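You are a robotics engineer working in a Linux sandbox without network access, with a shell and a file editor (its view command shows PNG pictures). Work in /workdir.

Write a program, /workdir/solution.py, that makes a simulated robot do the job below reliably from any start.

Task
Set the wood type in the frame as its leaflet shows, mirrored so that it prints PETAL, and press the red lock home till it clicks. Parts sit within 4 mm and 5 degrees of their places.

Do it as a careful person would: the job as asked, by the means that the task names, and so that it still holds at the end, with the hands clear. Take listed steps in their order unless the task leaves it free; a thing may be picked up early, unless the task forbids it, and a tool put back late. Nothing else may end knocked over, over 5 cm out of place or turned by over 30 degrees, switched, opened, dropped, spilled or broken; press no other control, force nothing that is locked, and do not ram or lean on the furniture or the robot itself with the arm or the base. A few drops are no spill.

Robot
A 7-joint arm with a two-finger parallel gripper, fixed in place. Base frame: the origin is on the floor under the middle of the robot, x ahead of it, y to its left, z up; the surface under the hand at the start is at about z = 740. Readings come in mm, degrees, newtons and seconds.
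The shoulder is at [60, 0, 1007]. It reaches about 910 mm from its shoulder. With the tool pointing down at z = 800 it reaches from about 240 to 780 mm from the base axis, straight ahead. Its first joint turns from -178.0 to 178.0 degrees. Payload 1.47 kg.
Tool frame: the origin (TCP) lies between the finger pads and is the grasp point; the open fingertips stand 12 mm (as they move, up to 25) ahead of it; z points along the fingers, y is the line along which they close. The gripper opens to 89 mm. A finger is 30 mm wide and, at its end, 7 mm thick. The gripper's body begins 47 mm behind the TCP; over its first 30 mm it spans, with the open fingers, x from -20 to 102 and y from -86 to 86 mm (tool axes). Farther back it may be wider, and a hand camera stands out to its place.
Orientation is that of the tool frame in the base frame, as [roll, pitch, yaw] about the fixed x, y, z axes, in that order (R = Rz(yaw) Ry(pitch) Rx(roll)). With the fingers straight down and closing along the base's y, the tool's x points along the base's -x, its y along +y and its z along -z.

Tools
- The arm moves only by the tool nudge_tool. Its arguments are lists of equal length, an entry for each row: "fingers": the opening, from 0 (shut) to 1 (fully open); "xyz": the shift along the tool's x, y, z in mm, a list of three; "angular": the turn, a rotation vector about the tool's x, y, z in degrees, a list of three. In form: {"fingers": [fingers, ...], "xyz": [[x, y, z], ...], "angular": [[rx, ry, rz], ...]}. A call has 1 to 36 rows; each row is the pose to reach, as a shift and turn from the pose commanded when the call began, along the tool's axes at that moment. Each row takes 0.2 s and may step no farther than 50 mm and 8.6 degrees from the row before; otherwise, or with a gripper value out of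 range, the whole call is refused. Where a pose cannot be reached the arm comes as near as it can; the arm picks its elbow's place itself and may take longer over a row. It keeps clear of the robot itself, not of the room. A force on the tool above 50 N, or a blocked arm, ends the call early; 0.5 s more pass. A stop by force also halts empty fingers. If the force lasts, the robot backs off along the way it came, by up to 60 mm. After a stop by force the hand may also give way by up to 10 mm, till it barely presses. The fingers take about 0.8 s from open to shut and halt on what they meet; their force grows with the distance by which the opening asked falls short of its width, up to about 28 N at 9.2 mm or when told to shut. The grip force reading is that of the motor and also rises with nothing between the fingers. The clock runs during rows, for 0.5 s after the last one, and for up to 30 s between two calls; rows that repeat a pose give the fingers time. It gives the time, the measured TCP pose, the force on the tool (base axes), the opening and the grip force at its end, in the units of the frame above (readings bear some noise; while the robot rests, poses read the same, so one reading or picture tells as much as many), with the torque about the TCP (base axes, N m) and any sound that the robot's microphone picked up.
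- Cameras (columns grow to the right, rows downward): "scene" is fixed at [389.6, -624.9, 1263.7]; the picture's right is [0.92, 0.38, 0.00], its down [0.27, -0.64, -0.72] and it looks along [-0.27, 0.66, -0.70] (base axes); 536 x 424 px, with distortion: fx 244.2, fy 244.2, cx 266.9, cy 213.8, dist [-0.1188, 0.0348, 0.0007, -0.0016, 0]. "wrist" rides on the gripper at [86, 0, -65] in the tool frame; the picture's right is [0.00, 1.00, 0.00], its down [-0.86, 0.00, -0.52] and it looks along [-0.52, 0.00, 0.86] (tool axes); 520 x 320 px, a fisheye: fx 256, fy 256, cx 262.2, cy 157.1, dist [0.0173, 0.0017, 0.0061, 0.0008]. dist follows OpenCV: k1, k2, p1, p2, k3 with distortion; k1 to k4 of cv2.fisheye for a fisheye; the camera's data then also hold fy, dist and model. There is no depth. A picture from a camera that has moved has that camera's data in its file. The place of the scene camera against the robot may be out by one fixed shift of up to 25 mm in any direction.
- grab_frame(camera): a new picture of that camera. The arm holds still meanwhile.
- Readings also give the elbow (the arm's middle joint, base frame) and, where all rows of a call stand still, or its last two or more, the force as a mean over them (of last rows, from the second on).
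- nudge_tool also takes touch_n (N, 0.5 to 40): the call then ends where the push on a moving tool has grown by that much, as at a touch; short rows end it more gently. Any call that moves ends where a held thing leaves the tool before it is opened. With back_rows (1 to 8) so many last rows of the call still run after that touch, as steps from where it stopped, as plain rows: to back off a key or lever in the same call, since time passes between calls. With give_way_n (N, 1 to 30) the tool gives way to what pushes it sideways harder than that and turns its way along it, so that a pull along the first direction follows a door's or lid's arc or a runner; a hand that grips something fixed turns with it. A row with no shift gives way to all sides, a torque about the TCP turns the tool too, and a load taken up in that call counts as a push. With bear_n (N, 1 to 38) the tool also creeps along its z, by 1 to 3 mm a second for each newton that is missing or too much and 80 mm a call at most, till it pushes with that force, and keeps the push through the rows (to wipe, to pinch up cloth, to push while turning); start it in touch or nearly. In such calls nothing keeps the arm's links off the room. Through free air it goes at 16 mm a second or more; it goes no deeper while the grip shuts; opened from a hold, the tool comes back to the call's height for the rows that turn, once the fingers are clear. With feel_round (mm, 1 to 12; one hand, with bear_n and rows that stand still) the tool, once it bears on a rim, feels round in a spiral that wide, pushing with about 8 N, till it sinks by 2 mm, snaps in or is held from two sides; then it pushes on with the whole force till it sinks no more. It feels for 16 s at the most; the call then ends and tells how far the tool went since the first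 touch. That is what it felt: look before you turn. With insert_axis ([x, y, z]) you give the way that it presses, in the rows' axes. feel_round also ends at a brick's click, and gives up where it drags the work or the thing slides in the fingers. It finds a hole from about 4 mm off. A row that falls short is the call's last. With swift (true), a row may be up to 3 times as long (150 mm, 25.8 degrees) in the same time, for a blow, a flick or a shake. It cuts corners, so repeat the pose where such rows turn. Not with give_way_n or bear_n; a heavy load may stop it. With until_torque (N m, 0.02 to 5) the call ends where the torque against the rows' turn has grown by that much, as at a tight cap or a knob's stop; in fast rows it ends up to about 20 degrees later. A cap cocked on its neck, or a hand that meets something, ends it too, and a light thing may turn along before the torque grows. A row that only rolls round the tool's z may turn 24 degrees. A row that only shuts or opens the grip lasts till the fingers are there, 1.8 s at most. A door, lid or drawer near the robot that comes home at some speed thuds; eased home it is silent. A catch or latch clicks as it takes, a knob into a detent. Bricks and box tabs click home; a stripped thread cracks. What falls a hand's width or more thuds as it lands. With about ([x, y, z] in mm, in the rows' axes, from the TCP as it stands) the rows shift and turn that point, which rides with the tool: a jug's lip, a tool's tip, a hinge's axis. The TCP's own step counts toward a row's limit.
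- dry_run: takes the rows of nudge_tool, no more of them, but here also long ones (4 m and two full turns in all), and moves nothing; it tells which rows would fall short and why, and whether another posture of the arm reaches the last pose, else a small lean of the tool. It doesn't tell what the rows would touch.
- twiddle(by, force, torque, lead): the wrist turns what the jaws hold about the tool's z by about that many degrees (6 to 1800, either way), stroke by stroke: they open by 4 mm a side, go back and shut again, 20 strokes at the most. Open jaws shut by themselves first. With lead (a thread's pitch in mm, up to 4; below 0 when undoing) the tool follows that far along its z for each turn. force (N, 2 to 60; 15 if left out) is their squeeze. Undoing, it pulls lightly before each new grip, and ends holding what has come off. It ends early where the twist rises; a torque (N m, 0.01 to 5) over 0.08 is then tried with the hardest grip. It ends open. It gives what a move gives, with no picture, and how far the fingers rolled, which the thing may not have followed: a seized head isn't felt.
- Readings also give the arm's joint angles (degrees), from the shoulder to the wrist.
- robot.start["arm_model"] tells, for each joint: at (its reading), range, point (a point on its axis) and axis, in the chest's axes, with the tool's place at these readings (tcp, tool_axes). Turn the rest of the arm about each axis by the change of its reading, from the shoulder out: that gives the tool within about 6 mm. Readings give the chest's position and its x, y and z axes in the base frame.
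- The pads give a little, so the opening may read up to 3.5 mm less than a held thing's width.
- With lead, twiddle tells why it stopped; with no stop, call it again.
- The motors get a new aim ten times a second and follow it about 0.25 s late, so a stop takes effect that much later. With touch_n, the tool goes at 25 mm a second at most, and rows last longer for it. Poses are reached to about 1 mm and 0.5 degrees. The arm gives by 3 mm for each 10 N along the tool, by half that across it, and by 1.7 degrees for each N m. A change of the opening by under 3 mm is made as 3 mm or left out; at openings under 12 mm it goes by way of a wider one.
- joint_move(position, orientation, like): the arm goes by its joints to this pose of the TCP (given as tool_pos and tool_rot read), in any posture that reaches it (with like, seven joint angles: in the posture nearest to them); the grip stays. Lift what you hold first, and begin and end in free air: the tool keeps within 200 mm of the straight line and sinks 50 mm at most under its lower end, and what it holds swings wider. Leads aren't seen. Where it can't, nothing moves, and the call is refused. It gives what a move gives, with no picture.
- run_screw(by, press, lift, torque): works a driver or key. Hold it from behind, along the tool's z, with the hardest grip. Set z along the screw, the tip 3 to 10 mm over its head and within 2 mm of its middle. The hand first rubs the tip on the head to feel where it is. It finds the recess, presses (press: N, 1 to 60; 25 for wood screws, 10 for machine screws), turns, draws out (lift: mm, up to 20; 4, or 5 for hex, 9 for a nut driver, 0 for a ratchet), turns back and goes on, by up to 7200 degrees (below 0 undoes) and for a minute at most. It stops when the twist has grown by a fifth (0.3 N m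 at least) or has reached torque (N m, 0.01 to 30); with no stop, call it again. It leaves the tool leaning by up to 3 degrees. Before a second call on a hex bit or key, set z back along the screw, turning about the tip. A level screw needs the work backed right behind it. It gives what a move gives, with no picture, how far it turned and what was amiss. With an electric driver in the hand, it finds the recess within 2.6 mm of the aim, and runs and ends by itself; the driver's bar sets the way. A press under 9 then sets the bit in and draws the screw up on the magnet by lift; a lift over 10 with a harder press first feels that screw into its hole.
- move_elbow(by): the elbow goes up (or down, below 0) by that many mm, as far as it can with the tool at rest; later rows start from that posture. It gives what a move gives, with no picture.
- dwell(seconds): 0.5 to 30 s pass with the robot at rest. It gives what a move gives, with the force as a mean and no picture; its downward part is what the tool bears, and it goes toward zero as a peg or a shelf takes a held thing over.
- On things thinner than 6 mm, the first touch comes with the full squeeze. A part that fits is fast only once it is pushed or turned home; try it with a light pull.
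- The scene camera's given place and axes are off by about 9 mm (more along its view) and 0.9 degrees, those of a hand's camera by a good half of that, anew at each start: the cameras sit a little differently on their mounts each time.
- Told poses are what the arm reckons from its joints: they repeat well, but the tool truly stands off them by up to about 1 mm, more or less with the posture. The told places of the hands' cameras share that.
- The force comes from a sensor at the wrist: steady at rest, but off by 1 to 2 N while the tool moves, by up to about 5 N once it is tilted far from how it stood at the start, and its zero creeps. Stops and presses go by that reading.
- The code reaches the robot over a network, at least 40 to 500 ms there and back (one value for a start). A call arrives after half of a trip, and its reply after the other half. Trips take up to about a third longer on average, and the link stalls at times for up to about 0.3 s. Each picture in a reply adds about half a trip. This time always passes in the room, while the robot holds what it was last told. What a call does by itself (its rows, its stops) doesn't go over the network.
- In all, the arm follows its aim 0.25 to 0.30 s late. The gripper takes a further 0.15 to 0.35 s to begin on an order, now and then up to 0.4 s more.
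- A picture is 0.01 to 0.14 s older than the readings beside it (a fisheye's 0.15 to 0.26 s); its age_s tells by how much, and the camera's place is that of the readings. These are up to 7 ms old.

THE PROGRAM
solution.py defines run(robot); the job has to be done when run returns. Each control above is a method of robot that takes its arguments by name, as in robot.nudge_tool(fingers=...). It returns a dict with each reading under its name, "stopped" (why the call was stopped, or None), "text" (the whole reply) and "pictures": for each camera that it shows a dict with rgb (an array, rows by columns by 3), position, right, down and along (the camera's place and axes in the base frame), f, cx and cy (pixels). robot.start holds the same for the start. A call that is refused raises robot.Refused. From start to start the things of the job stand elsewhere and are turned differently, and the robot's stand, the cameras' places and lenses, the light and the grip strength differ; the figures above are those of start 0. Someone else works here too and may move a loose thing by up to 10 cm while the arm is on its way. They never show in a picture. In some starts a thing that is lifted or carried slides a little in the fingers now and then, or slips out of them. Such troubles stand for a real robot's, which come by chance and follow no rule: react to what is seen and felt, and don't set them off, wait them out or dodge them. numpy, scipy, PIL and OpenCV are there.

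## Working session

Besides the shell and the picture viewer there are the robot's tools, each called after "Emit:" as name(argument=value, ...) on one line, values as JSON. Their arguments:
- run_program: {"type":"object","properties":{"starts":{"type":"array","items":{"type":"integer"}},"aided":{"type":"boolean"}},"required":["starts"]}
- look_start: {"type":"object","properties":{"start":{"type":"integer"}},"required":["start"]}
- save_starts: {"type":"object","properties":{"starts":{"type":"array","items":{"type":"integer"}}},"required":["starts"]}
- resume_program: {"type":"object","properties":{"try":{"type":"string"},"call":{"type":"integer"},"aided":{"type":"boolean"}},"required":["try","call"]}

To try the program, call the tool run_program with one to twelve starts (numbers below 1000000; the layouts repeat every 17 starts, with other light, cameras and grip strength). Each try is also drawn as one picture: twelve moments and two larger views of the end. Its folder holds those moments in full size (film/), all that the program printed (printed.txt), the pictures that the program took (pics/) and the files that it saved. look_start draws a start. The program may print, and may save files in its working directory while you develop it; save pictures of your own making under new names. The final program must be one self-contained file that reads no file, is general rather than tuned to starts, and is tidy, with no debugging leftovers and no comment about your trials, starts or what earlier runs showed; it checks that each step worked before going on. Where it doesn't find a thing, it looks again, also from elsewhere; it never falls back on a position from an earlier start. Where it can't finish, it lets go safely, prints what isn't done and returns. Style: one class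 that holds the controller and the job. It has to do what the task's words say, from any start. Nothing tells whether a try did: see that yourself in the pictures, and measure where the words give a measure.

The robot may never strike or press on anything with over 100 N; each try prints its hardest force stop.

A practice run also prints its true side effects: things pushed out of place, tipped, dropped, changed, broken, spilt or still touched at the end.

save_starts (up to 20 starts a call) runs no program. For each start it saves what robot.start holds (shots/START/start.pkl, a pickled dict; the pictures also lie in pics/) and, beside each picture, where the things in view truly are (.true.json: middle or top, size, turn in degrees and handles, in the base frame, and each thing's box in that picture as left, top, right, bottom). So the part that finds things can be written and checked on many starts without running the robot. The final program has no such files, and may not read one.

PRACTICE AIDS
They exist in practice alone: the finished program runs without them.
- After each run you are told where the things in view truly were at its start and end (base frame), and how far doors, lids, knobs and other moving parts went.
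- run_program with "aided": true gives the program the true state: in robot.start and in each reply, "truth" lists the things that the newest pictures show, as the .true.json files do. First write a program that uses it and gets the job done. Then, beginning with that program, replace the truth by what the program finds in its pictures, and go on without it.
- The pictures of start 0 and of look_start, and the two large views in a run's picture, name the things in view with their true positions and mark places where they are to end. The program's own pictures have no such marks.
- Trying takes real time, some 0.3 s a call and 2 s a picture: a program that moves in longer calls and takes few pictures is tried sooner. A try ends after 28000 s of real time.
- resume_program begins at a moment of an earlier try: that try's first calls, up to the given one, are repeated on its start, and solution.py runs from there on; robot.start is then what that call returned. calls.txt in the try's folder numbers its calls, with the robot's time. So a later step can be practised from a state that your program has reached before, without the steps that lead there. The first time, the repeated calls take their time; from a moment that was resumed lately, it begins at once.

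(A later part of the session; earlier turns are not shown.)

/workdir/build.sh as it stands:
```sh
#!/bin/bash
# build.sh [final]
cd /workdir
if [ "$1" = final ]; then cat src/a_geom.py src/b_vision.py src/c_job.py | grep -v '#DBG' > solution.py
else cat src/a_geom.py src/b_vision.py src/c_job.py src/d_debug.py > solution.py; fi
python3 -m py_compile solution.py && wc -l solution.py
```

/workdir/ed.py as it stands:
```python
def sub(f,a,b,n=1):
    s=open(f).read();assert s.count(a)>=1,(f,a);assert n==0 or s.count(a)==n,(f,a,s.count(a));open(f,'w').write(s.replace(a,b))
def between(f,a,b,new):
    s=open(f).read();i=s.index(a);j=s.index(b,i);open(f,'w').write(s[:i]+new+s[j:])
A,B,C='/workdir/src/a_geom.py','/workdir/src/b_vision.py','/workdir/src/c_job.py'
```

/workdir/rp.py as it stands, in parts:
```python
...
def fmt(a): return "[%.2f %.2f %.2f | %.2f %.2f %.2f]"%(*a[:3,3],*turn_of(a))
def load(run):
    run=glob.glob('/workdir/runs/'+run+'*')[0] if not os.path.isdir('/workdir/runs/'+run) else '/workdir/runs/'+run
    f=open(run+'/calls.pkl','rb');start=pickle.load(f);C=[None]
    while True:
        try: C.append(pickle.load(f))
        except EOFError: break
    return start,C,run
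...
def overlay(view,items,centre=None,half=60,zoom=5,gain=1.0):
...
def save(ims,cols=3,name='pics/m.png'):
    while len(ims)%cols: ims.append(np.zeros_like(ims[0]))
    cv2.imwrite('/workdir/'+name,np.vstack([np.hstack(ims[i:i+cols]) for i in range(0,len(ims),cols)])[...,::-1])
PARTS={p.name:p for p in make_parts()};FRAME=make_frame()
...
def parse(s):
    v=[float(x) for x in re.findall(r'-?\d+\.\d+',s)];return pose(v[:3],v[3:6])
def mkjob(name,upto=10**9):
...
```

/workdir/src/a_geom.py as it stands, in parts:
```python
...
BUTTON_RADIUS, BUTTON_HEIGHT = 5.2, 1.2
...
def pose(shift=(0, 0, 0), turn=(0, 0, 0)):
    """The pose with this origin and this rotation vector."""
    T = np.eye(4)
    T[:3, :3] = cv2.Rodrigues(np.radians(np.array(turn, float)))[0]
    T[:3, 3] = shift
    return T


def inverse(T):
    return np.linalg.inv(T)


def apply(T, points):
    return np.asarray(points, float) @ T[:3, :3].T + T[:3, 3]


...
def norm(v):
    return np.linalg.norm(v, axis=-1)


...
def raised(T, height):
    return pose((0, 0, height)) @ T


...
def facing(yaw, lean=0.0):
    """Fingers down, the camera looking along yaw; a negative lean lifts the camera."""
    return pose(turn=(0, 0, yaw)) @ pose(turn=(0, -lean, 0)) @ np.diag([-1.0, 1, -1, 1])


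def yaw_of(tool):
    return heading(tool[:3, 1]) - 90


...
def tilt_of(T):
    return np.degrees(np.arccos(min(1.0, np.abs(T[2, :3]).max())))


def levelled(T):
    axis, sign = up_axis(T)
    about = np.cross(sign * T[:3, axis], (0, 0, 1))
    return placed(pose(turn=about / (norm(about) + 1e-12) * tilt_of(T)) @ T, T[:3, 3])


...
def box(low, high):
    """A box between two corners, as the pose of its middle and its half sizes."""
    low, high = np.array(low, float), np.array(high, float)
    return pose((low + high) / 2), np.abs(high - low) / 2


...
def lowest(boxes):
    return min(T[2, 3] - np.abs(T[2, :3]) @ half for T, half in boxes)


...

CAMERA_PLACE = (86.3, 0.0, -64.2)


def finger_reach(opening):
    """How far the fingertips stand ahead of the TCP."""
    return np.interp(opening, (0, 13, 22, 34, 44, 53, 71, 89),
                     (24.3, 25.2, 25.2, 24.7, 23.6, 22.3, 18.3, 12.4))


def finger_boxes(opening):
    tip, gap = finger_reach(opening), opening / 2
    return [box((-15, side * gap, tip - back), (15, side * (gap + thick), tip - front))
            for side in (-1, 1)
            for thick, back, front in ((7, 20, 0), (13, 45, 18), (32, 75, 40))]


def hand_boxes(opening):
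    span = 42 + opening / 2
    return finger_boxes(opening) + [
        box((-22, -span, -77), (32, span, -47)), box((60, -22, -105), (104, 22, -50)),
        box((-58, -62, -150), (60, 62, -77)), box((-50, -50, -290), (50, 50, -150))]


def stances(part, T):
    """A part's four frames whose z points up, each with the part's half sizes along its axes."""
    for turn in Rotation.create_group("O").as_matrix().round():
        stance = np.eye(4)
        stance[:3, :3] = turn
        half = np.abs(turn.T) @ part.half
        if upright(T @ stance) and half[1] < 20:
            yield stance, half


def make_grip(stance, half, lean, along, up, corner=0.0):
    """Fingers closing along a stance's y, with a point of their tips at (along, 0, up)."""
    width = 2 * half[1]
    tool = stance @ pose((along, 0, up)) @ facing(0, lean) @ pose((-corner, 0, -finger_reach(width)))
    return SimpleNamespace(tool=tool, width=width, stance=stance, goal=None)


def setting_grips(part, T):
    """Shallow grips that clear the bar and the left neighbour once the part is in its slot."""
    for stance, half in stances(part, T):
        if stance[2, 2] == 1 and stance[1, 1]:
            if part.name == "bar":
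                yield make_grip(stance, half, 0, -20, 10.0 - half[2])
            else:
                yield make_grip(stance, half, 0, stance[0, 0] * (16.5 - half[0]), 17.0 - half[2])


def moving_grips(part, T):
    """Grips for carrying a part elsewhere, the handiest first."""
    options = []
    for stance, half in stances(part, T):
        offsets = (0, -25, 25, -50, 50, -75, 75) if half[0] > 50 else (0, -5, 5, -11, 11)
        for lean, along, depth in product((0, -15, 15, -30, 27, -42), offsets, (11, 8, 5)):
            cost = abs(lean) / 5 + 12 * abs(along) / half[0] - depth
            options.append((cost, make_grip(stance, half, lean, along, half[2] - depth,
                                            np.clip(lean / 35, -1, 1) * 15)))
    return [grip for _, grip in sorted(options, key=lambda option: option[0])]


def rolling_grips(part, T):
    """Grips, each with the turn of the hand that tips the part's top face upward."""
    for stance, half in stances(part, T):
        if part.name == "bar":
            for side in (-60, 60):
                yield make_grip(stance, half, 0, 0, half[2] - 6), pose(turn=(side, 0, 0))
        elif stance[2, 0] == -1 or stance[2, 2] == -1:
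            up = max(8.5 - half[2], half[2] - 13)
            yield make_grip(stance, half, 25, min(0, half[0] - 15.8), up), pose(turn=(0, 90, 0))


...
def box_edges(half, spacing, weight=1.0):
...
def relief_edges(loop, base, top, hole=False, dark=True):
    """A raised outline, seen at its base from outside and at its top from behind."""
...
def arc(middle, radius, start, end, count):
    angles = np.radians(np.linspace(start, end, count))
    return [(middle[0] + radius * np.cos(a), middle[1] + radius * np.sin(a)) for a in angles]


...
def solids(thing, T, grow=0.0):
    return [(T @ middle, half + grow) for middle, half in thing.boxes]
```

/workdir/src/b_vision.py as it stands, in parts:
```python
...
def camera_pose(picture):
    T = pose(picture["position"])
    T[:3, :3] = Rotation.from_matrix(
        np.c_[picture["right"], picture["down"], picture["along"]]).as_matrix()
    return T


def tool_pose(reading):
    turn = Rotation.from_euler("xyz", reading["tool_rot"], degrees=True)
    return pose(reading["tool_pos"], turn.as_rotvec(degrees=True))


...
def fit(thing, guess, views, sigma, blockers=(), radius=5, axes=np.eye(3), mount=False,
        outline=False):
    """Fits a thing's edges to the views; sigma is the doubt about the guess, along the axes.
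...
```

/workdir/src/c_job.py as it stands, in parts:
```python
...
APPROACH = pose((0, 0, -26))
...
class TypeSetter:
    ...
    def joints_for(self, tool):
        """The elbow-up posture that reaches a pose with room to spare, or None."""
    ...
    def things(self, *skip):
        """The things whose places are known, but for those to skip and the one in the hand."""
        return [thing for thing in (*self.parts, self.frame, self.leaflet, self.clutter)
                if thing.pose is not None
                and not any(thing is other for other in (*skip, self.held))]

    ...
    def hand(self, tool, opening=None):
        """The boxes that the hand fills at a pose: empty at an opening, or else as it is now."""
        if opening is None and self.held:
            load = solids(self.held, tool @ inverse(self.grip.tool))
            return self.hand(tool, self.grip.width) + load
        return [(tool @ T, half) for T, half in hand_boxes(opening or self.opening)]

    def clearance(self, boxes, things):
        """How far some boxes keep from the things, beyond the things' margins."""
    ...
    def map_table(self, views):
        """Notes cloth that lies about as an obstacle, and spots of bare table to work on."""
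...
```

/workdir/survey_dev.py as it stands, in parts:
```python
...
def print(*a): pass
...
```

View /workdir/pics/m.png

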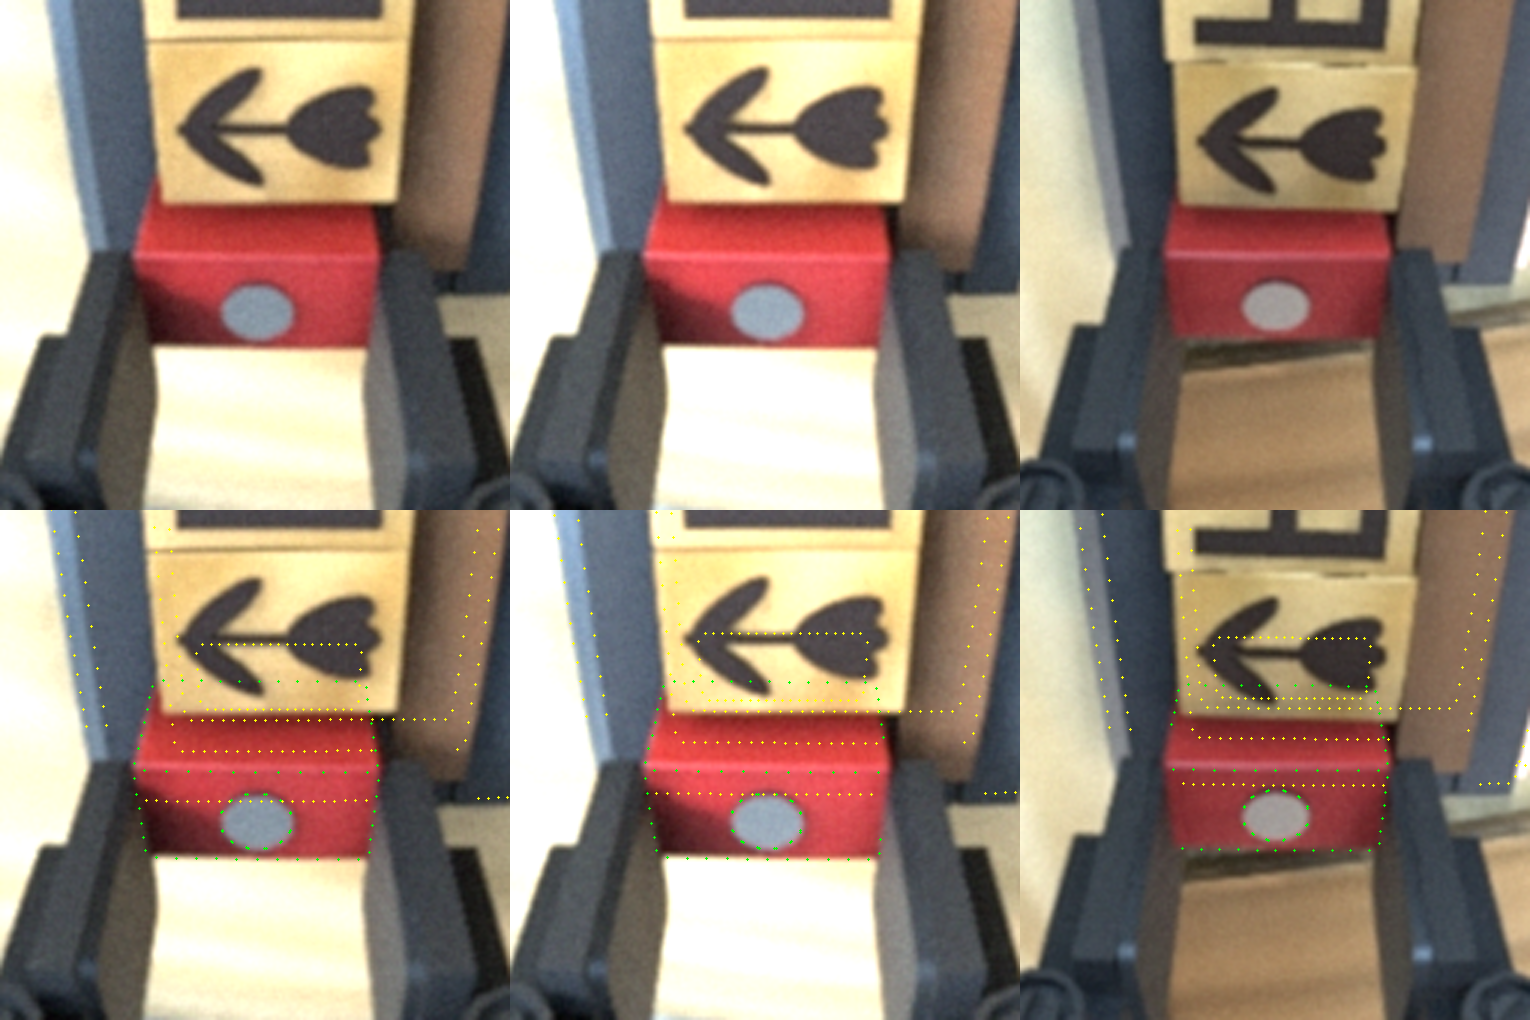

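```bash
cd /workdir; cat >> rp.py <<'E'
def withmap(job,name):
    """adds spots, bare, clutter from the first survey"""
    L=open(load(name)[2]+'/log.txt').read().split('\n')
    n=[int(l.split()[0]) for l in L if len(l.split())>2 and l.split()[2]=='leaflet'][-2]
    views=job.V(*[k for k in range(1,n+1) if job.C[k][0]=='grab_frame'][-11:])
    job.map_table(views);return views
E
cat > t1.py <<'E'
from rp import *
sets=[]
for name in ('014_start40','014_start41','012_start37','012_start38','011_start35'):
    s,C,run=load(name);job=mkjob(name,110)
    for l in open(run+'/log.txt'):
        w=l.split()
        if w[2]=='seen' and w[3]=='lock' and w[4] in '24':
            n=int(w[0]);T=parse(re.findall(r'\[.*?\]',l)[0])
            sets.append((T,job.V(*[k for k in range(n-12,n+1) if C[k][0]=='grab_frame'][-int(w[4]):])))
lock=PARTS['lock'];half=lock.half
for inset in ((0,0,0),(.15,.15,.15),(.3,.3,.3),(.45,.45,.45),(.6,.6,.6),(.3,.3,0),(.3,0,.3),(0,.3,.3)):
    button = arc((0, 0), BUTTON_RADIUS, 0, 330, 12)
    lock.edges=np.vstack([box_edges(half-inset,3.),relief_edges(button, half[2], half[2] + BUTTON_HEIGHT, dark=False)])
    R=[fit(lock,T,V,(2,2,2,3,3,3),[],3) for T,V in sets]
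    print(inset,len(R),'%.3f'%np.mean([r.share for r in R]),'bottom %.2f'%np.median([lowest(solids(lock,levelled(r.pose)))-740 for r in R]),'tilt %.2f'%np.mean([tilt_of(r.pose) for r in R]))
E
python3 t1.py; cat > t2.py <<'E'
from rp import *
name='014_start43'
job=mkjob(name,270);withmap(job,name)
for p in job.parts: p.is_set=p.name in('bar','fern','L','A')
for p in job.parts[:4]: p.pose=job.frame.pose@p.slot
print(np.array(job.spots)[:,:2].round().tolist(),fmt(job.leaflet.pose))
p=job.P['T'];print(fmt(p.pose));k=0
for g in moving_grips(p,p.pose):
    T=p.pose@g.tool
    ik=[job.joints_for(X) is not None for X in (T,raised(T@APPROACH,25))]
    room=min(job.clearance(job.hand(X,g.width+7),job.things(p)) for X in (T,T@APPROACH,raised(T@APPROACH,25)))
    low=lowest(job.hand(T,g.width+7))-740
    if all(ik) and low>9.5:
        print('yaw %.0f lean %.0f room %.1f low %.1f'%(yaw_of(T),np.degrees(np.arccos(-T[2,2])),room,low),job.joints_for(T).round());k+=1
        if k>12: break
E
python3 t2.py; python3 -c "
import cv2;a=cv2.imread('/workdir/runs/014_start43/map.png');cv2.imwrite('/workdir/pics/m.png',cv2.resize(a,None,fx=3,fy=3))"
```

```text
(0, 0, 0) 33 0.853 bottom -0.27 tilt 1.05
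(0.15, 0.15, 0.15) 33 0.880 bottom -0.21 tilt 0.97
(0.3, 0.3, 0.3) 33 0.861 bottom -0.08 tilt 1.05
(0.45, 0.45, 0.45) 33 0.769 bottom 0.16 tilt 1.29
(0.6, 0.6, 0.6) 33 0.706 bottom -0.16 tilt 2.11
(0.3, 0.3, 0) 33 0.869 bottom -0.19 tilt 1.05
(0.3, 0, 0.3) 33 0.870 bottom 0.01 tilt 1.08
(0, 0.3, 0.3) 33 0.871 bottom -0.25 tilt 0.95
[[615.0, 65.0], [630.0, -20.0], [435.0, 480.0], [355.0, -175.0], [355.0, -235.0], [360.0, 330.0], [385.0, 445.0], [360.0, 390.0], [390.0, 520.0], [440.0, -450.0], [310.0, -275.0], [370.0, -295.0], [340.0, 485.0], [415.0, -505.0]] [728.00 -40.00 741.90 | 0.00 0.00 -82.00]
[781.70 257.90 751.20 | -1.00 -0.00 -147.30]
yaw 33 lean 14 room -16.5 low 10.4 [ 19.  67.   0.  48.   5.  51. 164.]
yaw -147 lean 14 room -16.5 low 10.4 [ 19.  67.   0.  48.   5.  51. -16.]
yaw 33 lean 26 room -18.9 low 10.9 [ 19.  57.   0.  71.  14.  27. 155.]
yaw 33 lean 14 room -16.5 low 13.4 [ 19.  67.   0.  48.   5.  52. 164.]
yaw -147 lean 14 room -16.5 low 13.4 [ 19.  67.   0.  48.   5.  51. -16.]
yaw -147 lean 29 room -18.9 low 11.4 [ 19.  56.   0.  74.  18.  22. -29.]
yaw 33 lean 14 room -16.5 low 10.4 [ 19.  65.   0.  52.   5.  50. 163.]
yaw 33 lean 14 room -16.7 low 10.3 [ 19.  69.   0.  44.   4.  53. 164.]
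yaw -147 lean 14 room -16.7 low 10.3 [ 19.  69.   0.  44.   4.  53. -16.]
yaw -147 lean 14 room -16.5 low 10.4 [ 19.  65.   0.  52.   5.  50. -17.]
yaw 33 lean 26 room -18.8 low 13.9 [ 19.  57.   0.  71.  14.  27. 155.]
yaw 33 lean 14 room -16.5 low 16.4 [ 19.  66.   0.  48.   5.  52. 164.]
yaw -147 lean 14 room -16.5 low 16.4 [ 19.  66.   0.  48.   5.  52. -16.]
```

View /workdir/pics/m.png

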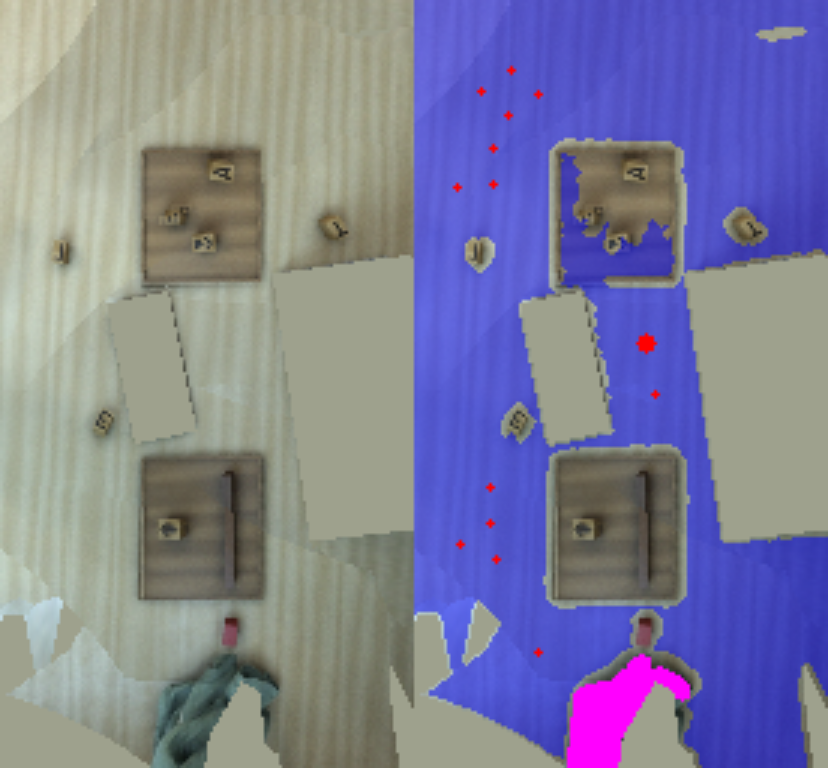

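```bash
cd /workdir; cat > t2.py <<'E'
from rp import *
name='014_start43'
job=mkjob(name,270)
p=job.P['T'];print(job.arm['range'].T, job.arm['point'], job.arm['tcp'])
for stance,half in stances(p,p.pose):
  for lean in (0,-15,15,-30,27,-42,-55):
    g=make_grip(stance,half,lean,0,half[2]-8,np.clip(lean/35,-1,1)*15)
    T=p.pose@g.tool;q=job.joints_for(T)
    print('yaw %.0f lean %d w %d'%(yaw_of(T),lean,g.width),np.array([job.clearance([b],[job.leaflet])+12 for b in job.hand(T,g.width+7)]).round(),None if q is None else q.round())
# layout stats: distance of each loose part from the leaflet side and shoulder
for k in range(17):
    t={x['name']:x for f in glob.glob('shots/%d/pics/*.true.json'%k) for x in json.load(open(f))}
    if 'type setting leaflet' not in t: print(k,'no leaflet');continue
    L=t['type setting leaflet'];Lp=pose(L['centre'],(0,0,L['yaw']))@pose((0,-96.5,0));out=[]
    for n,x in t.items():
        if 'block' in n and 'board' not in n or 'spring' in n or 'bar' in n:
            c=np.array(x['centre']);u=apply(inverse(Lp),c);r=np.hypot(c[0]-60,c[1])
            if abs(u[0])<330 and u[1]>-70 or r>740: out.append('%s r%.0f side%.0f depth%.0f'%(n[:9],r,abs(u[0])-210,u[1]))
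    print(k,out)
E
python3 t2.py
```

```text
[[-175. -116. -175.   -3. -175.  -95. -175.]
 [ 175.  118.  175.  181.  175.  178.  175.]] [[ 60.    0.    0. ]
 [ 60.    0.    0. ]
 [ 69.1   6.5 292.8]
 [109.5  39.9 290.8]
 [376.9 260.8 235.6]
 [376.9 260.8 235.6]
 [435.3 309.  138.3]] [435.  308.6 -11.4]
yaw 33 lean 0 w 34 [62. 62. 50. 62. 62. 62. 23. 29. -2. 25.] None
yaw 33 lean -15 w 34 [62. 62. 61. 62. 62. 62. 39. 34.  9. 29.] None
yaw 33 lean 15 w 34 [62. 62. 40. 62. 62. 62. 10. 24. -5. 25.] [ 19.  67.   0.  48.   5.  52. 164.]
yaw 33 lean -30 w 34 [62. 62. 62. 62. 62. 62. 56. 39. 30. 54.] None
yaw 33 lean 27 w 34 [62. 61. 34. 62. 62. 62.  5. 20. -7. 27.] [ 19.  57.   0.  71.  14.  27. 155.]
yaw 33 lean -42 w 34 [62. 62. 62. 62. 62. 62. 62. 44. 52. 62.] None
yaw 33 lean -55 w 34 [62. 62. 62. 62. 62. 62. 62. 62. 62. 62.] None
yaw -147 lean 0 w 34 [62. 62. 62. 62. 62. 50. 31. 62. -2. 25.] None
yaw -147 lean -15 w 34 [62. 62. 62. 62. 62. 40. 18. 62. -5. 25.] [ 19.  67.   0.  48.   5.  51. -16.]
yaw -147 lean 15 w 34 [62. 62. 62. 62. 62. 61. 48. 62. 10. 29.] None
yaw -147 lean -30 w 34 [62. 62. 62. 62. 60. 33.  7. 62. -7. 29.] [ 19.  56.   0.  75.  18.  22. -29.]
yaw -147 lean 27 w 34 [62. 62. 62. 62. 62. 62. 62. 62. 28. 48.] None
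yaw -147 lean -42 w 34 [62. 62. 62. 62. 56. 26.  2. 47. -7. 46.] None
yaw -147 lean -55 w 34 [62. 62. 62. 62. 53. 22. -4. 41. -5. 62.] None
yaw -57 lean 0 w 24 [62. 62. 44. 62. 62. 62. 34. 62.  2. 25.] None
yaw -57 lean -15 w 24 [ 62.  62.  35.  62.  62.  62.  17.  62. -22. -18.] None
yaw -57 lean 15 w 24 [62. 62. 62. 62. 62. 62. 46. 62. 25. 62.] None
yaw -57 lean -30 w 24 [ 62.  62.  29.  62.  62.  62.   7.  62. -21. -45.] None
yaw -57 lean 27 w 24 [62. 62. 62. 62. 62. 62. 62. 62. 46. 62.] None
yaw -57 lean -42 w 24 [ 62.  59.  28.  62.  62.  62.   7.  62. -23. -25.] None
yaw -57 lean -55 w 24 [ 62.  58.  26.  62.  62.  62.   2.  17. -13.  -1.] None
yaw -237 lean 0 w 24 [62. 62. 62. 62. 62. 44. 25. 19. -0. 25.] None
yaw -237 lean -15 w 24 [62. 62. 62. 62. 62. 62. 37.  8. 23. 62.] None
yaw -237 lean 15 w 24 [ 62.  62.  62.  62.  62.  35.   9.  33. -23. -18.] None
yaw -237 lean -30 w 24 [62. 62. 62. 62. 62. 62. 52. 20. 51. 62.] None
yaw -237 lean 27 w 24 [ 62.  62.  62.  62.  62.  30.   7.  47. -21. -48.] None
yaw -237 lean -42 w 24 [62. 62. 62. 62. 62. 62. 62. 34. 62. 62.] None
yaw -237 lean -55 w 24 [62. 62. 62. 62. 62. 62. 62. 62. 62. 62.] NoneTraceback (most recent call last):
  File "/workdir/t2.py", line 12, in <module>
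    t={x['name']:x for f in glob.glob('shots/%d/pics/*.true.json'%k) for x in json.load(open(f))}
       ~^^^^^^^^
TypeError: string indices must be integers, not 'str'
```

```bash
cd /workdir; python3 - <<'E'
s=open('t2.py').read()
s="from rp import *\n"+s[s.index('# layout'):].replace("for x in json.load(open(f))}","for x in things(f)}")
s=s.replace("# layout","def things(f):\n    t=json.load(open(f));return t if isinstance(t,list) else t['things']\n# layout")
open('t2.py','w').write(s)
E
python3 t2.py; ls runs/014_start43/film runs/012_start37/film | head -40
```

```text
0 no leaflet
1 no leaflet
2 no leaflet
3 no leaflet
4 no leaflet
5 no leaflet
6 no leaflet
7 no leaflet
8 no leaflet
9 no leaflet
10 no leaflet
11 no leaflet
12 no leaflet
13 no leaflet
14 ['letter e  r745 side150 depth55']
15 no leaflet
16 ['tulip orn r563 side69 depth-69']
runs/012_start37/film:
00_0s.png
01_38s.png
02_66s.png
03_122s.png
04_178s.png
05_271s.png
06_343s.png
07_493s.png
08_679s.png
09_883s.png
10_981s.png
11_1129s.png

runs/014_start43/film:
00_0s.png
01_24s.png
02_50s.png
03_78s.png
04_107s.png
05_138s.png
06_167s.png
07_226s.png
08_287s.png
09_359s.png
10_460s.png
11_563s.png
```

```bash
cd /workdir; cp solution.py sol_dev.py; cat > solution.py <<'E'
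import numpy as np, pickle
from scipy.spatial.transform import Rotation as R
def run(robot):
    p=robot.start["pictures"]["scene"];c=np.array(p["position"]);a=np.array(p["along"]);r=np.array(p["right"]);d=np.array(p["down"])
    out=[]
    for roll in (0,45,90,180):
        z=d/np.linalg.norm(d);x=np.cross(a,z);x/=np.linalg.norm(x);M=np.c_[x,np.cross(z,x),z]@R.from_euler("z",roll,degrees=True).as_matrix()
        pos=c+330*a+110*z
        try: rd=robot.joint_move(position=pos.tolist(),orientation=R.from_matrix(M).as_euler("xyz",degrees=True).tolist())
        except robot.Refused as e: print(roll,e);continue
        robot.dwell(seconds=0.5)
        out.append((rd["tool_pos"],rd["tool_rot"],rd["joint angles"],robot.grab_frame(camera="scene")["pictures"]["scene"]))
    pickle.dump(out,open("hand.pkl","wb"))
E
```

```text
(no output)
```

Emit:
run_program(starts=[0])

```text
start 0: the program ran to its end; ended at 16 s after 12 calls; force stops 0; side effects: none; picture: runs/015_start0/film.png
truly, at the start (base frame, mm): type frame middle [545.0, -35.0, 749.0], turned -88.0 degrees; fern ornament block middle [520.0, -295.0, 758.0], turned -90.0 degrees; letter l block middle [415.0, -111.0, 752.0], turned 21.0 degrees; letter a block middle [596.0, 303.0, 758.0], turned -45.0 degrees; letter t block middle [533.0, 161.0, 758.0], turned 137.0 degrees; letter e block middle [654.0, -89.0, 752.0], turned 59.0 degrees; letter p block middle [529.0, 240.0, 758.0], turned -89.0 degrees; tulip ornament block middle [614.0, 207.0, 758.0], turned -89.0 degrees; spacing bar middle [610.0, -295.0, 754.0], turned -90.0 degrees; red spring lock middle [417.0, -251.0, 749.0], turned -81.0 degrees; type block board middle [573.0, 241.0, 744.0], turned -89.0 degrees
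truly, at the end (base frame, mm): type frame middle [545.0, -35.0, 749.0], turned -88.0 degrees; fern ornament block middle [520.0, -295.0, 758.0], turned -90.0 degrees; letter l block middle [415.0, -111.0, 752.0], turned 21.0 degrees; letter a block middle [596.0, 303.0, 758.0], turned -45.0 degrees; letter t block middle [533.0, 161.0, 758.0], turned 137.0 degrees; letter e block middle [654.0, -89.0, 752.0], turned 59.0 degrees; letter p block middle [529.0, 240.0, 758.0], turned -89.0 degrees; tulip ornament block middle [614.0, 207.0, 758.0], turned -89.0 degrees; spacing bar middle [610.0, -295.0, 754.0], turned -90.0 degrees; red spring lock middle [417.0, -251.0, 749.0], turned -81.0 degrees; green t-shirt middle [576.0, -612.0, 772.0], its own corners (two of the hem, then the upper outer ends) [[581.0, -691.0, 741.0], [572.0, -619.0, 741.0], [674.0, -562.0, 741.0], [499.0, -667.0, 741.0]], the middle of its top edge [598.0, -528.0, 745.0], 20% lying open; type lock board middle [565.0, -295.0, 744.0], turned -90.0 degrees
```

```bash
cd /workdir; ./build.sh; cat > t1.py <<'E'
from rp import *
H=pickle.load(open('runs/015_start0/hand.pkl','rb'));ims=[]
for pos,rot,q,p in H:
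    T=tool_pose(dict(tool_pos=pos,tool_rot=rot));cam=camera_pose(p);Z=3
    K=np.array([[p['f'],0,p['cx']],[0,p['fy'],p['cy']],[0,0,1]]);D=np.array(p['dist'])
    im=cv2.resize(np.clip(np.asarray(p['rgb'])*1.3,0,255).astype(np.uint8),None,fx=Z,fy=Z,interpolation=cv2.INTER_CUBIC)
    def pr(P): return (cv2.projectPoints(apply(inverse(cam),P),np.zeros(3),np.zeros(3),K,D)[0].reshape(-1,2)+.5)*Z
    # grid in the plane through the tool axis facing the camera
    u=np.cross(cam[:3,2],T[:3,2])
    for z in range(-280,41,40):
        for s in range(-100,101,20):
            x,y=pr((T[:3,3]+z*T[:3,2]+s*u)[None])[0];cv2.circle(im,(int(x),int(y)),2,(255,0,0) if s%100 and z else (255,255,0),-1)
    ims.append(im[130:1030,520:1080]);print(np.round(q))
save(ims,cols=len(ims))
E
python3 t1.py
```

```text
1632 solution.py
[-68.   8.  21. 118. 125. -20. -24.]
[-49.   8.  -1. 115. 137. -18.   9.]
[-48.   9.  -2. 115. 140. -18.  51.]
[-45.   9.  -7. 114. 144. -18. 137.]
```

View /workdir/pics/m.png

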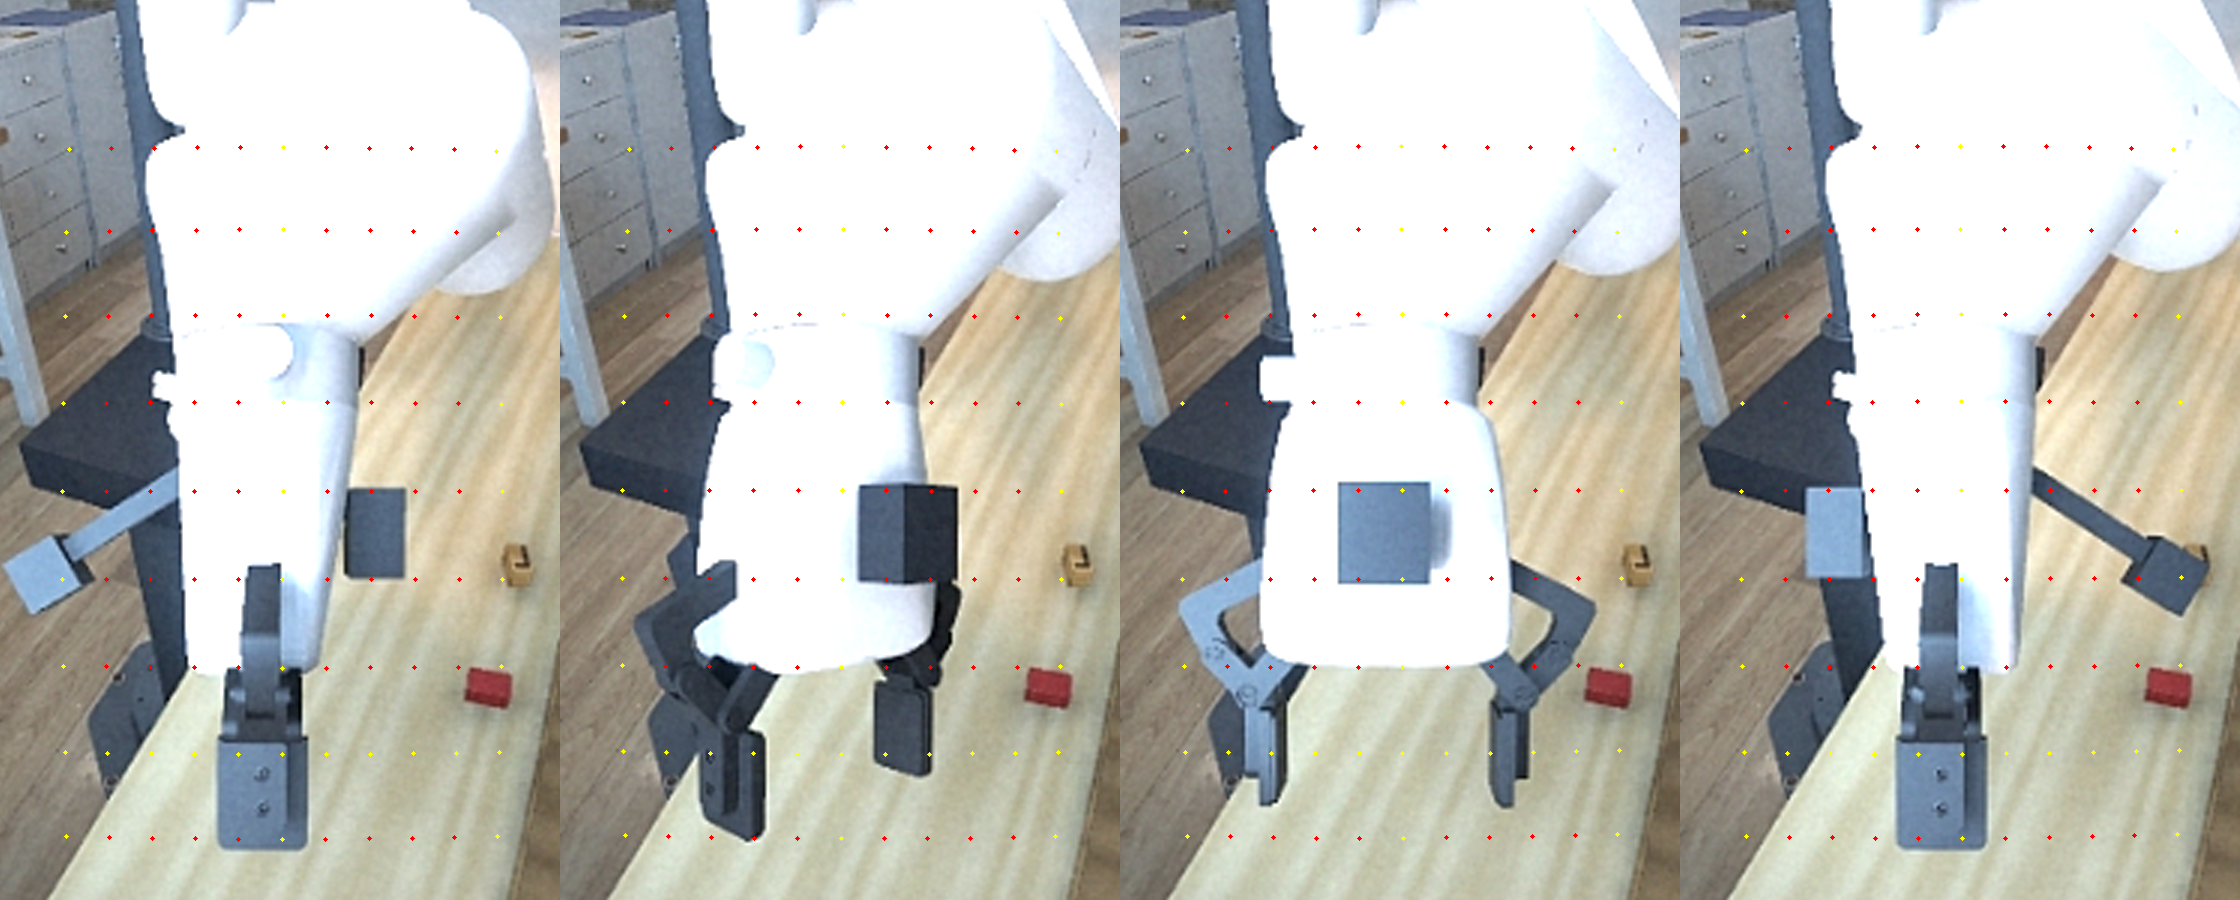

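```bash
cd /workdir; sed -n '/^ 46/,/^ 93/p' runs/014_start42/log.txt | cut -c1-160; cat > t1.py <<'E'
from rp import *
job=mkjob('014_start42',54);ims=[]
for n in (53,62):
    v=job.V(n)[0];ims.append(overlay(v,[],None,zoom=2,gain=1.5))
save(ims,cols=1)
for n in (54,63):
    T=tool_pose(job.C[n][2]);print(fmt(T),job.C[n][2]['gripper_width'],job.C[n][2]['text'].split('\n')[-3:])
    print([(p.name,np.round([job.clearance([b],[p])+1 for b in job.hand(T,28)][:6])) for p in job.parts[:2]])
E
python3 t1.py
```

```text
 46    86 calib 0.93 [617.9 -16.0 739.5 | -0.2 0.1 -154.9] [2.2 -4.3 1.3 | -0.5 -0.0 0.2]
 46    86 leaflet 0.87 [824.0 4.0 741.5 | -0.0 -0.0 -92.0]
 46    86 seen bar 11 0.79 458 [662.9 -295.1 754.0 | -1.2 -0.9 88.1] up 2+1 tilt 1.4
 46    86 seen fern 11 0.83 464 [622.5 -274.4 757.1 | 0.6 -1.1 -10.9] up 2+1 tilt 1.3
 46    86 seen L 11 0.89 344 [705.3 166.3 756.5 | 3.2 2.4 -105.1] up 2+1 tilt 3.5
 46    86 seen A 11 0.76 422 [709.1 296.4 756.9 | 0.5 0.5 -67.2] up 2+1 tilt 0.7
 46    86 seen T 11 0.91 454 [546.8 200.2 756.6 | -18.4 -10.4 126.6] up 2+1 tilt 17.1
 46    86 seen E 11 0.89 222 [720.7 -139.5 751.0 | -2.0 0.9 134.6] up 2+1 tilt 1.7
 46    86 seen P 11 0.89 307 [644.4 218.4 756.7 | 0.9 1.1 -4.5] up 2+1 tilt 1.4
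 46    86 seen tulip 11 0.87 304 [700.1 209.2 756.5 | -0.2 -0.1 -84.9] up 2+1 tilt 0.2
 46    86 seen lock 11 0.89 120 [630.0 -457.4 748.2 | 77.5 64.4 -74.5] up 0-1 tilt 1.7
 50   105 seen bar 2 0.85 328 [663.0 -295.3 752.7 | -0.1 -0.5 88.3] up 2+1 tilt 0.5
 50   105 PLAN bar set w 14.0 open 28.0 lean 0 q [ -24.5   50.5    0.    73.2    0.    56.2 -112.8] 
 53   112   refine [-0.6 -0.2 0.2 | 0.0 0.1 -0.1]
 54   115   stop stopped in row 11: the force on the tool chan 5.8 0.1 [-0.3, -0.2, 0.4] 28.3
 59   125 seen bar 2 0.84 323 [662.9 -295.4 753.0 | -0.1 -0.7 88.3] up 2+1 tilt 0.6
 59   125 PLAN bar set w 14.0 open 28.0 lean 0 q [ -24.5   50.5    0.    73.2    0.    56.3 -112.8] 
 62   133   refine [-0.4 -0.2 0.1 | 0.0 -0.0 -0.1]
 63   136   stop stopped in row 11: the force on the tool chan 5.8 0.1 [-0.1, -0.6, -0.2] 29.1
 68   145 seen bar 2 0.83 323 [663.0 -295.4 753.1 | -0.1 -0.6 88.3] up 2+1 tilt 0.5
 68   145 PLAN bar set w 14.0 open 28.0 lean 0 q [-27.6  54.5   0.   65.9   0.   59.5  64.1] 
 69   152   elbow [-5.5, 59.3, -40.5, 63.4, 36.7, 69.0, 47.8]
 74   159   refine [-0.8 0.1 0.2 | 0.0 -0.1 0.1]
 76   165   grip bar 14.0 14.0 24.8 [-0.1, -0.4, -0.6]
 79   170   held 0.84 99 [-0.1 0.0 0.1 | -0.2 1.5 -0.0]
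 79   170   track 0.73 224 [-0.3 0.1 0.4 | 0.0 -0.0 0.0]
 81   174   held 0.8 93 [0.1 0.0 -0.0 | -0.0 -0.0 0.1]
 81   174   track 0.85 227 [-0.2 -0.4 0.3 | 0.0 -0.0 -0.0]
 82   178   stop stopped in row 13: the force on the tool chan 1.8 0.1 [-0.7, -0.5, -0.5] 14.0
 82   178   down 2.1 [ 0.  -5.1  2.1] [-0.7, -0.5, -0.5]
 83   180   slid [-0.2  0.2  2.4] [-0.5, -0.6, -0.3]
 89   192   track 0.8 715 [0.0 0.2 -0.0 | -0.2 -0.1 0.0]
 89   192   offset bar [0.3 -0.1 0.6 | -1.3 0.5 -0.2]
 93   200 seen fern 2 0.91 369 [622.8 -274.7 757.2 | 0.5 0.4 -9.7] up 2+1 tilt 0.6
[664.70 -277.20 785.60 | 129.32 125.10 -0.11] 28.3 ['chest position: [-0.1, -0.0, 1006.9]', 'chest axes: [[1.0, 0.0, 0.0], [0.0, 1.0, 0.0], [0.0, 0.0, 1.0]]', "stopped in row 11: the force on the tool changed by as much as was asked; the commanded pose now lies on the row's line, as far along as the tool got"]
[('bar', array([ 6., 19., 51.,  8., 20., 51.])), ('fern', array([ 4.,  9., 31., 39., 40., 51.]))]
[664.70 -276.70 785.80 | -129.10 -125.33 -0.11] 29.1 ['chest position: [-0.1, -0.0, 1006.9]', 'chest axes: [[1.0, 0.0, 0.0], [0.0, 1.0, 0.0], [0.0, 0.0, 1.0]]', "stopped in row 11: the force on the tool changed by as much as was asked; the commanded pose now lies on the row's line, as far along as the tool got"]
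[('bar', array([ 6., 19., 51.,  8., 20., 51.])), ('fern', array([ 4., 10., 32., 39., 40., 51.]))]
```

View /workdir/pics/m.png

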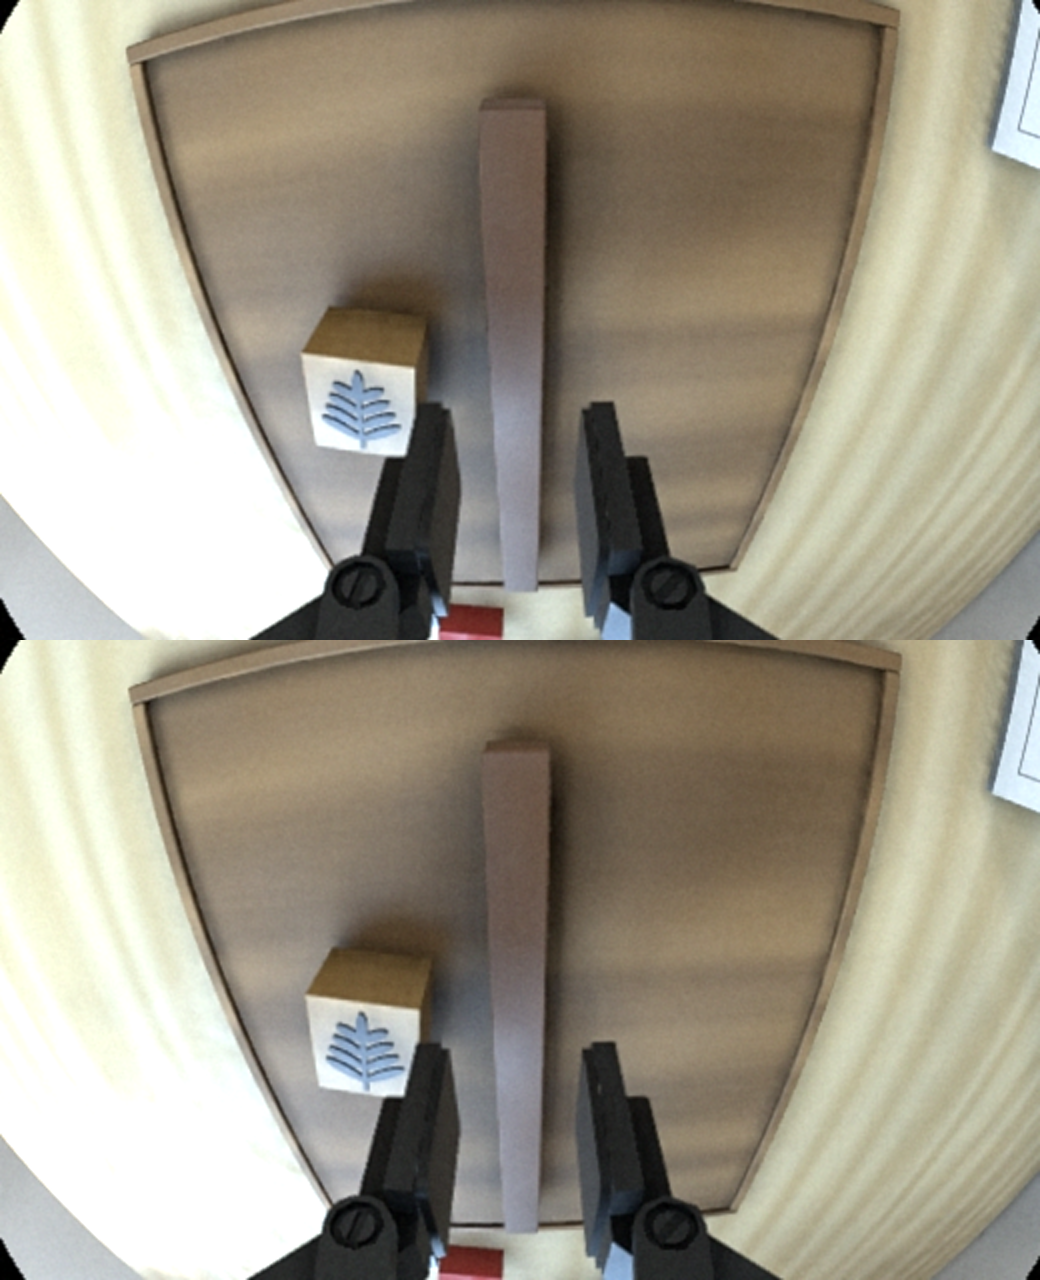

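```bash
cd /workdir; python3 - <<'E'
from ed import *
between(A,"def finger_boxes(","def stances(",'''def finger_boxes(opening):
    tip, gap = finger_reach(opening), opening / 2
    return [box((-half, side * gap, tip - back), (half, side * (gap + thick), tip - front))
            for side in (-1, 1)
            for half, thick, back, front in ((15, 7, 45, 0), (10, 13, 45, 8), (15, 30, 75, 42))]


def hand_boxes(opening):
    span = min(55 + 0.45 * opening, 88)
    return finger_boxes(opening) + [box(*corners) for corners in (
        ((-10, -span, -98), (10, span, -40)), *HAND_BODY)]


''')
sub(A,"CAMERA_PLACE = (86.3, 0.0, -64.2)\n",'''CAMERA_PLACE = (86.3, 0.0, -64.2)
# Opposite corners of the housing, the box on it, the camera, its stalk, the flange and the wrist.
HAND_BODY = (((-28, -55, -100), (28, 55, -47)), ((-37, -51, -160), (37, 51, -100)),
             ((-65, -19, -130), (-36, 19, -88)), ((70, -18, -114), (120, 18, -56)),
             ((36, -6, -142), (90, 6, -95)), ((-42, -56, -200), (42, 56, -160)),
             ((-56, -40, -310), (56, 40, -200)), ((-40, -56, -310), (40, 56, -200)))
''')
between(A,"def make_grip(","def setting_grips(",'''def make_grip(stance, half, lean, along, up, corner=0.0, askew=(0, 0, 0)):
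    """Fingers closing along a stance's y, with a point of their tips at (along, 0, up).

    Turned askew, the fingers take the part by its edges, and span more than its width.
    """
    width, turn = 2 * half[1], pose(turn=askew)
    tool = stance @ pose((along, 0, up)) @ turn @ facing(0, lean)
    return SimpleNamespace(tool=tool @ pose((-corner, 0, -finger_reach(width))), width=width,
                           span=2 * np.abs(turn[:3, 1]) @ np.minimum(half, (17, 20, 8)),
                           stance=stance, goal=None)


''')
between(A,"def moving_grips(","def rolling_grips(",'''def moving_grips(part, T):
    """Grips for carrying a part elsewhere, the handiest first."""
    options = []
    for stance, half in stances(part, T):
        offsets = (0, -25, 25, -50, 50, -75, 75) if half[0] > 50 else (0, -5, 5, -11, 11)
        ways = list(product(offsets, [(0, 0)]))
        ways += [(0, way) for way in product((0, -12, 12), (0, -12, 12, -24, 24)) if any(way)]
        for lean, depth, (along, (roll, twist)) in product((0, -15, 15, -30, 27, -42), (11, 8, 5), ways):
            cost = abs(lean) / 5 + 12 * abs(along) / half[0] - depth + abs(roll) + abs(twist) / 1.5
            if depth > 5 or not roll:
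                options.append((cost, make_grip(stance, half, lean, along, half[2] - depth,
                                                np.clip(lean / 35, -1, 1) * 15, (roll, 0, twist))))
    return [grip for _, grip in sorted(options, key=lambda option: option[0])]


''')
E
grep -n "grip.width\|grip\.opening" src/c_job.py | grep -v DBG
```

```text
80:            return self.hand(tool, self.grip.width) + load
113:        if self.held and reading["gripper_width"] < self.grip.width - 5:
530:            grip.opening = grip.width + gap
531:            if self.room_for(T @ grip.tool, grip.opening, self.things(part), floor) > room:
543:                if (self.room_for(tool, grip.width + 6, others, 0) > 0
553:        fingers = self.hand(T @ grip.tool, grip.width + 5)
556:        low = np.vstack([apply(T, part.cloud[::20])] + [box_surface(*solid, 15.0) for solid in self.hand(T @ grip.tool, grip.width + 5)])
559:                and self.room_for(T @ grip.tool, grip.width + 5, things, 0.5) > 3):
606:        self.opening = grip.opening
619:            self.set_opening(max(0.0, grip.width - 10.5))
621:            if -4 < self.reading["gripper_width"] - grip.width < 1.5:
624:            self.set_opening(grip.opening)
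632:        self.set_opening(self.grip.width + gap)
```

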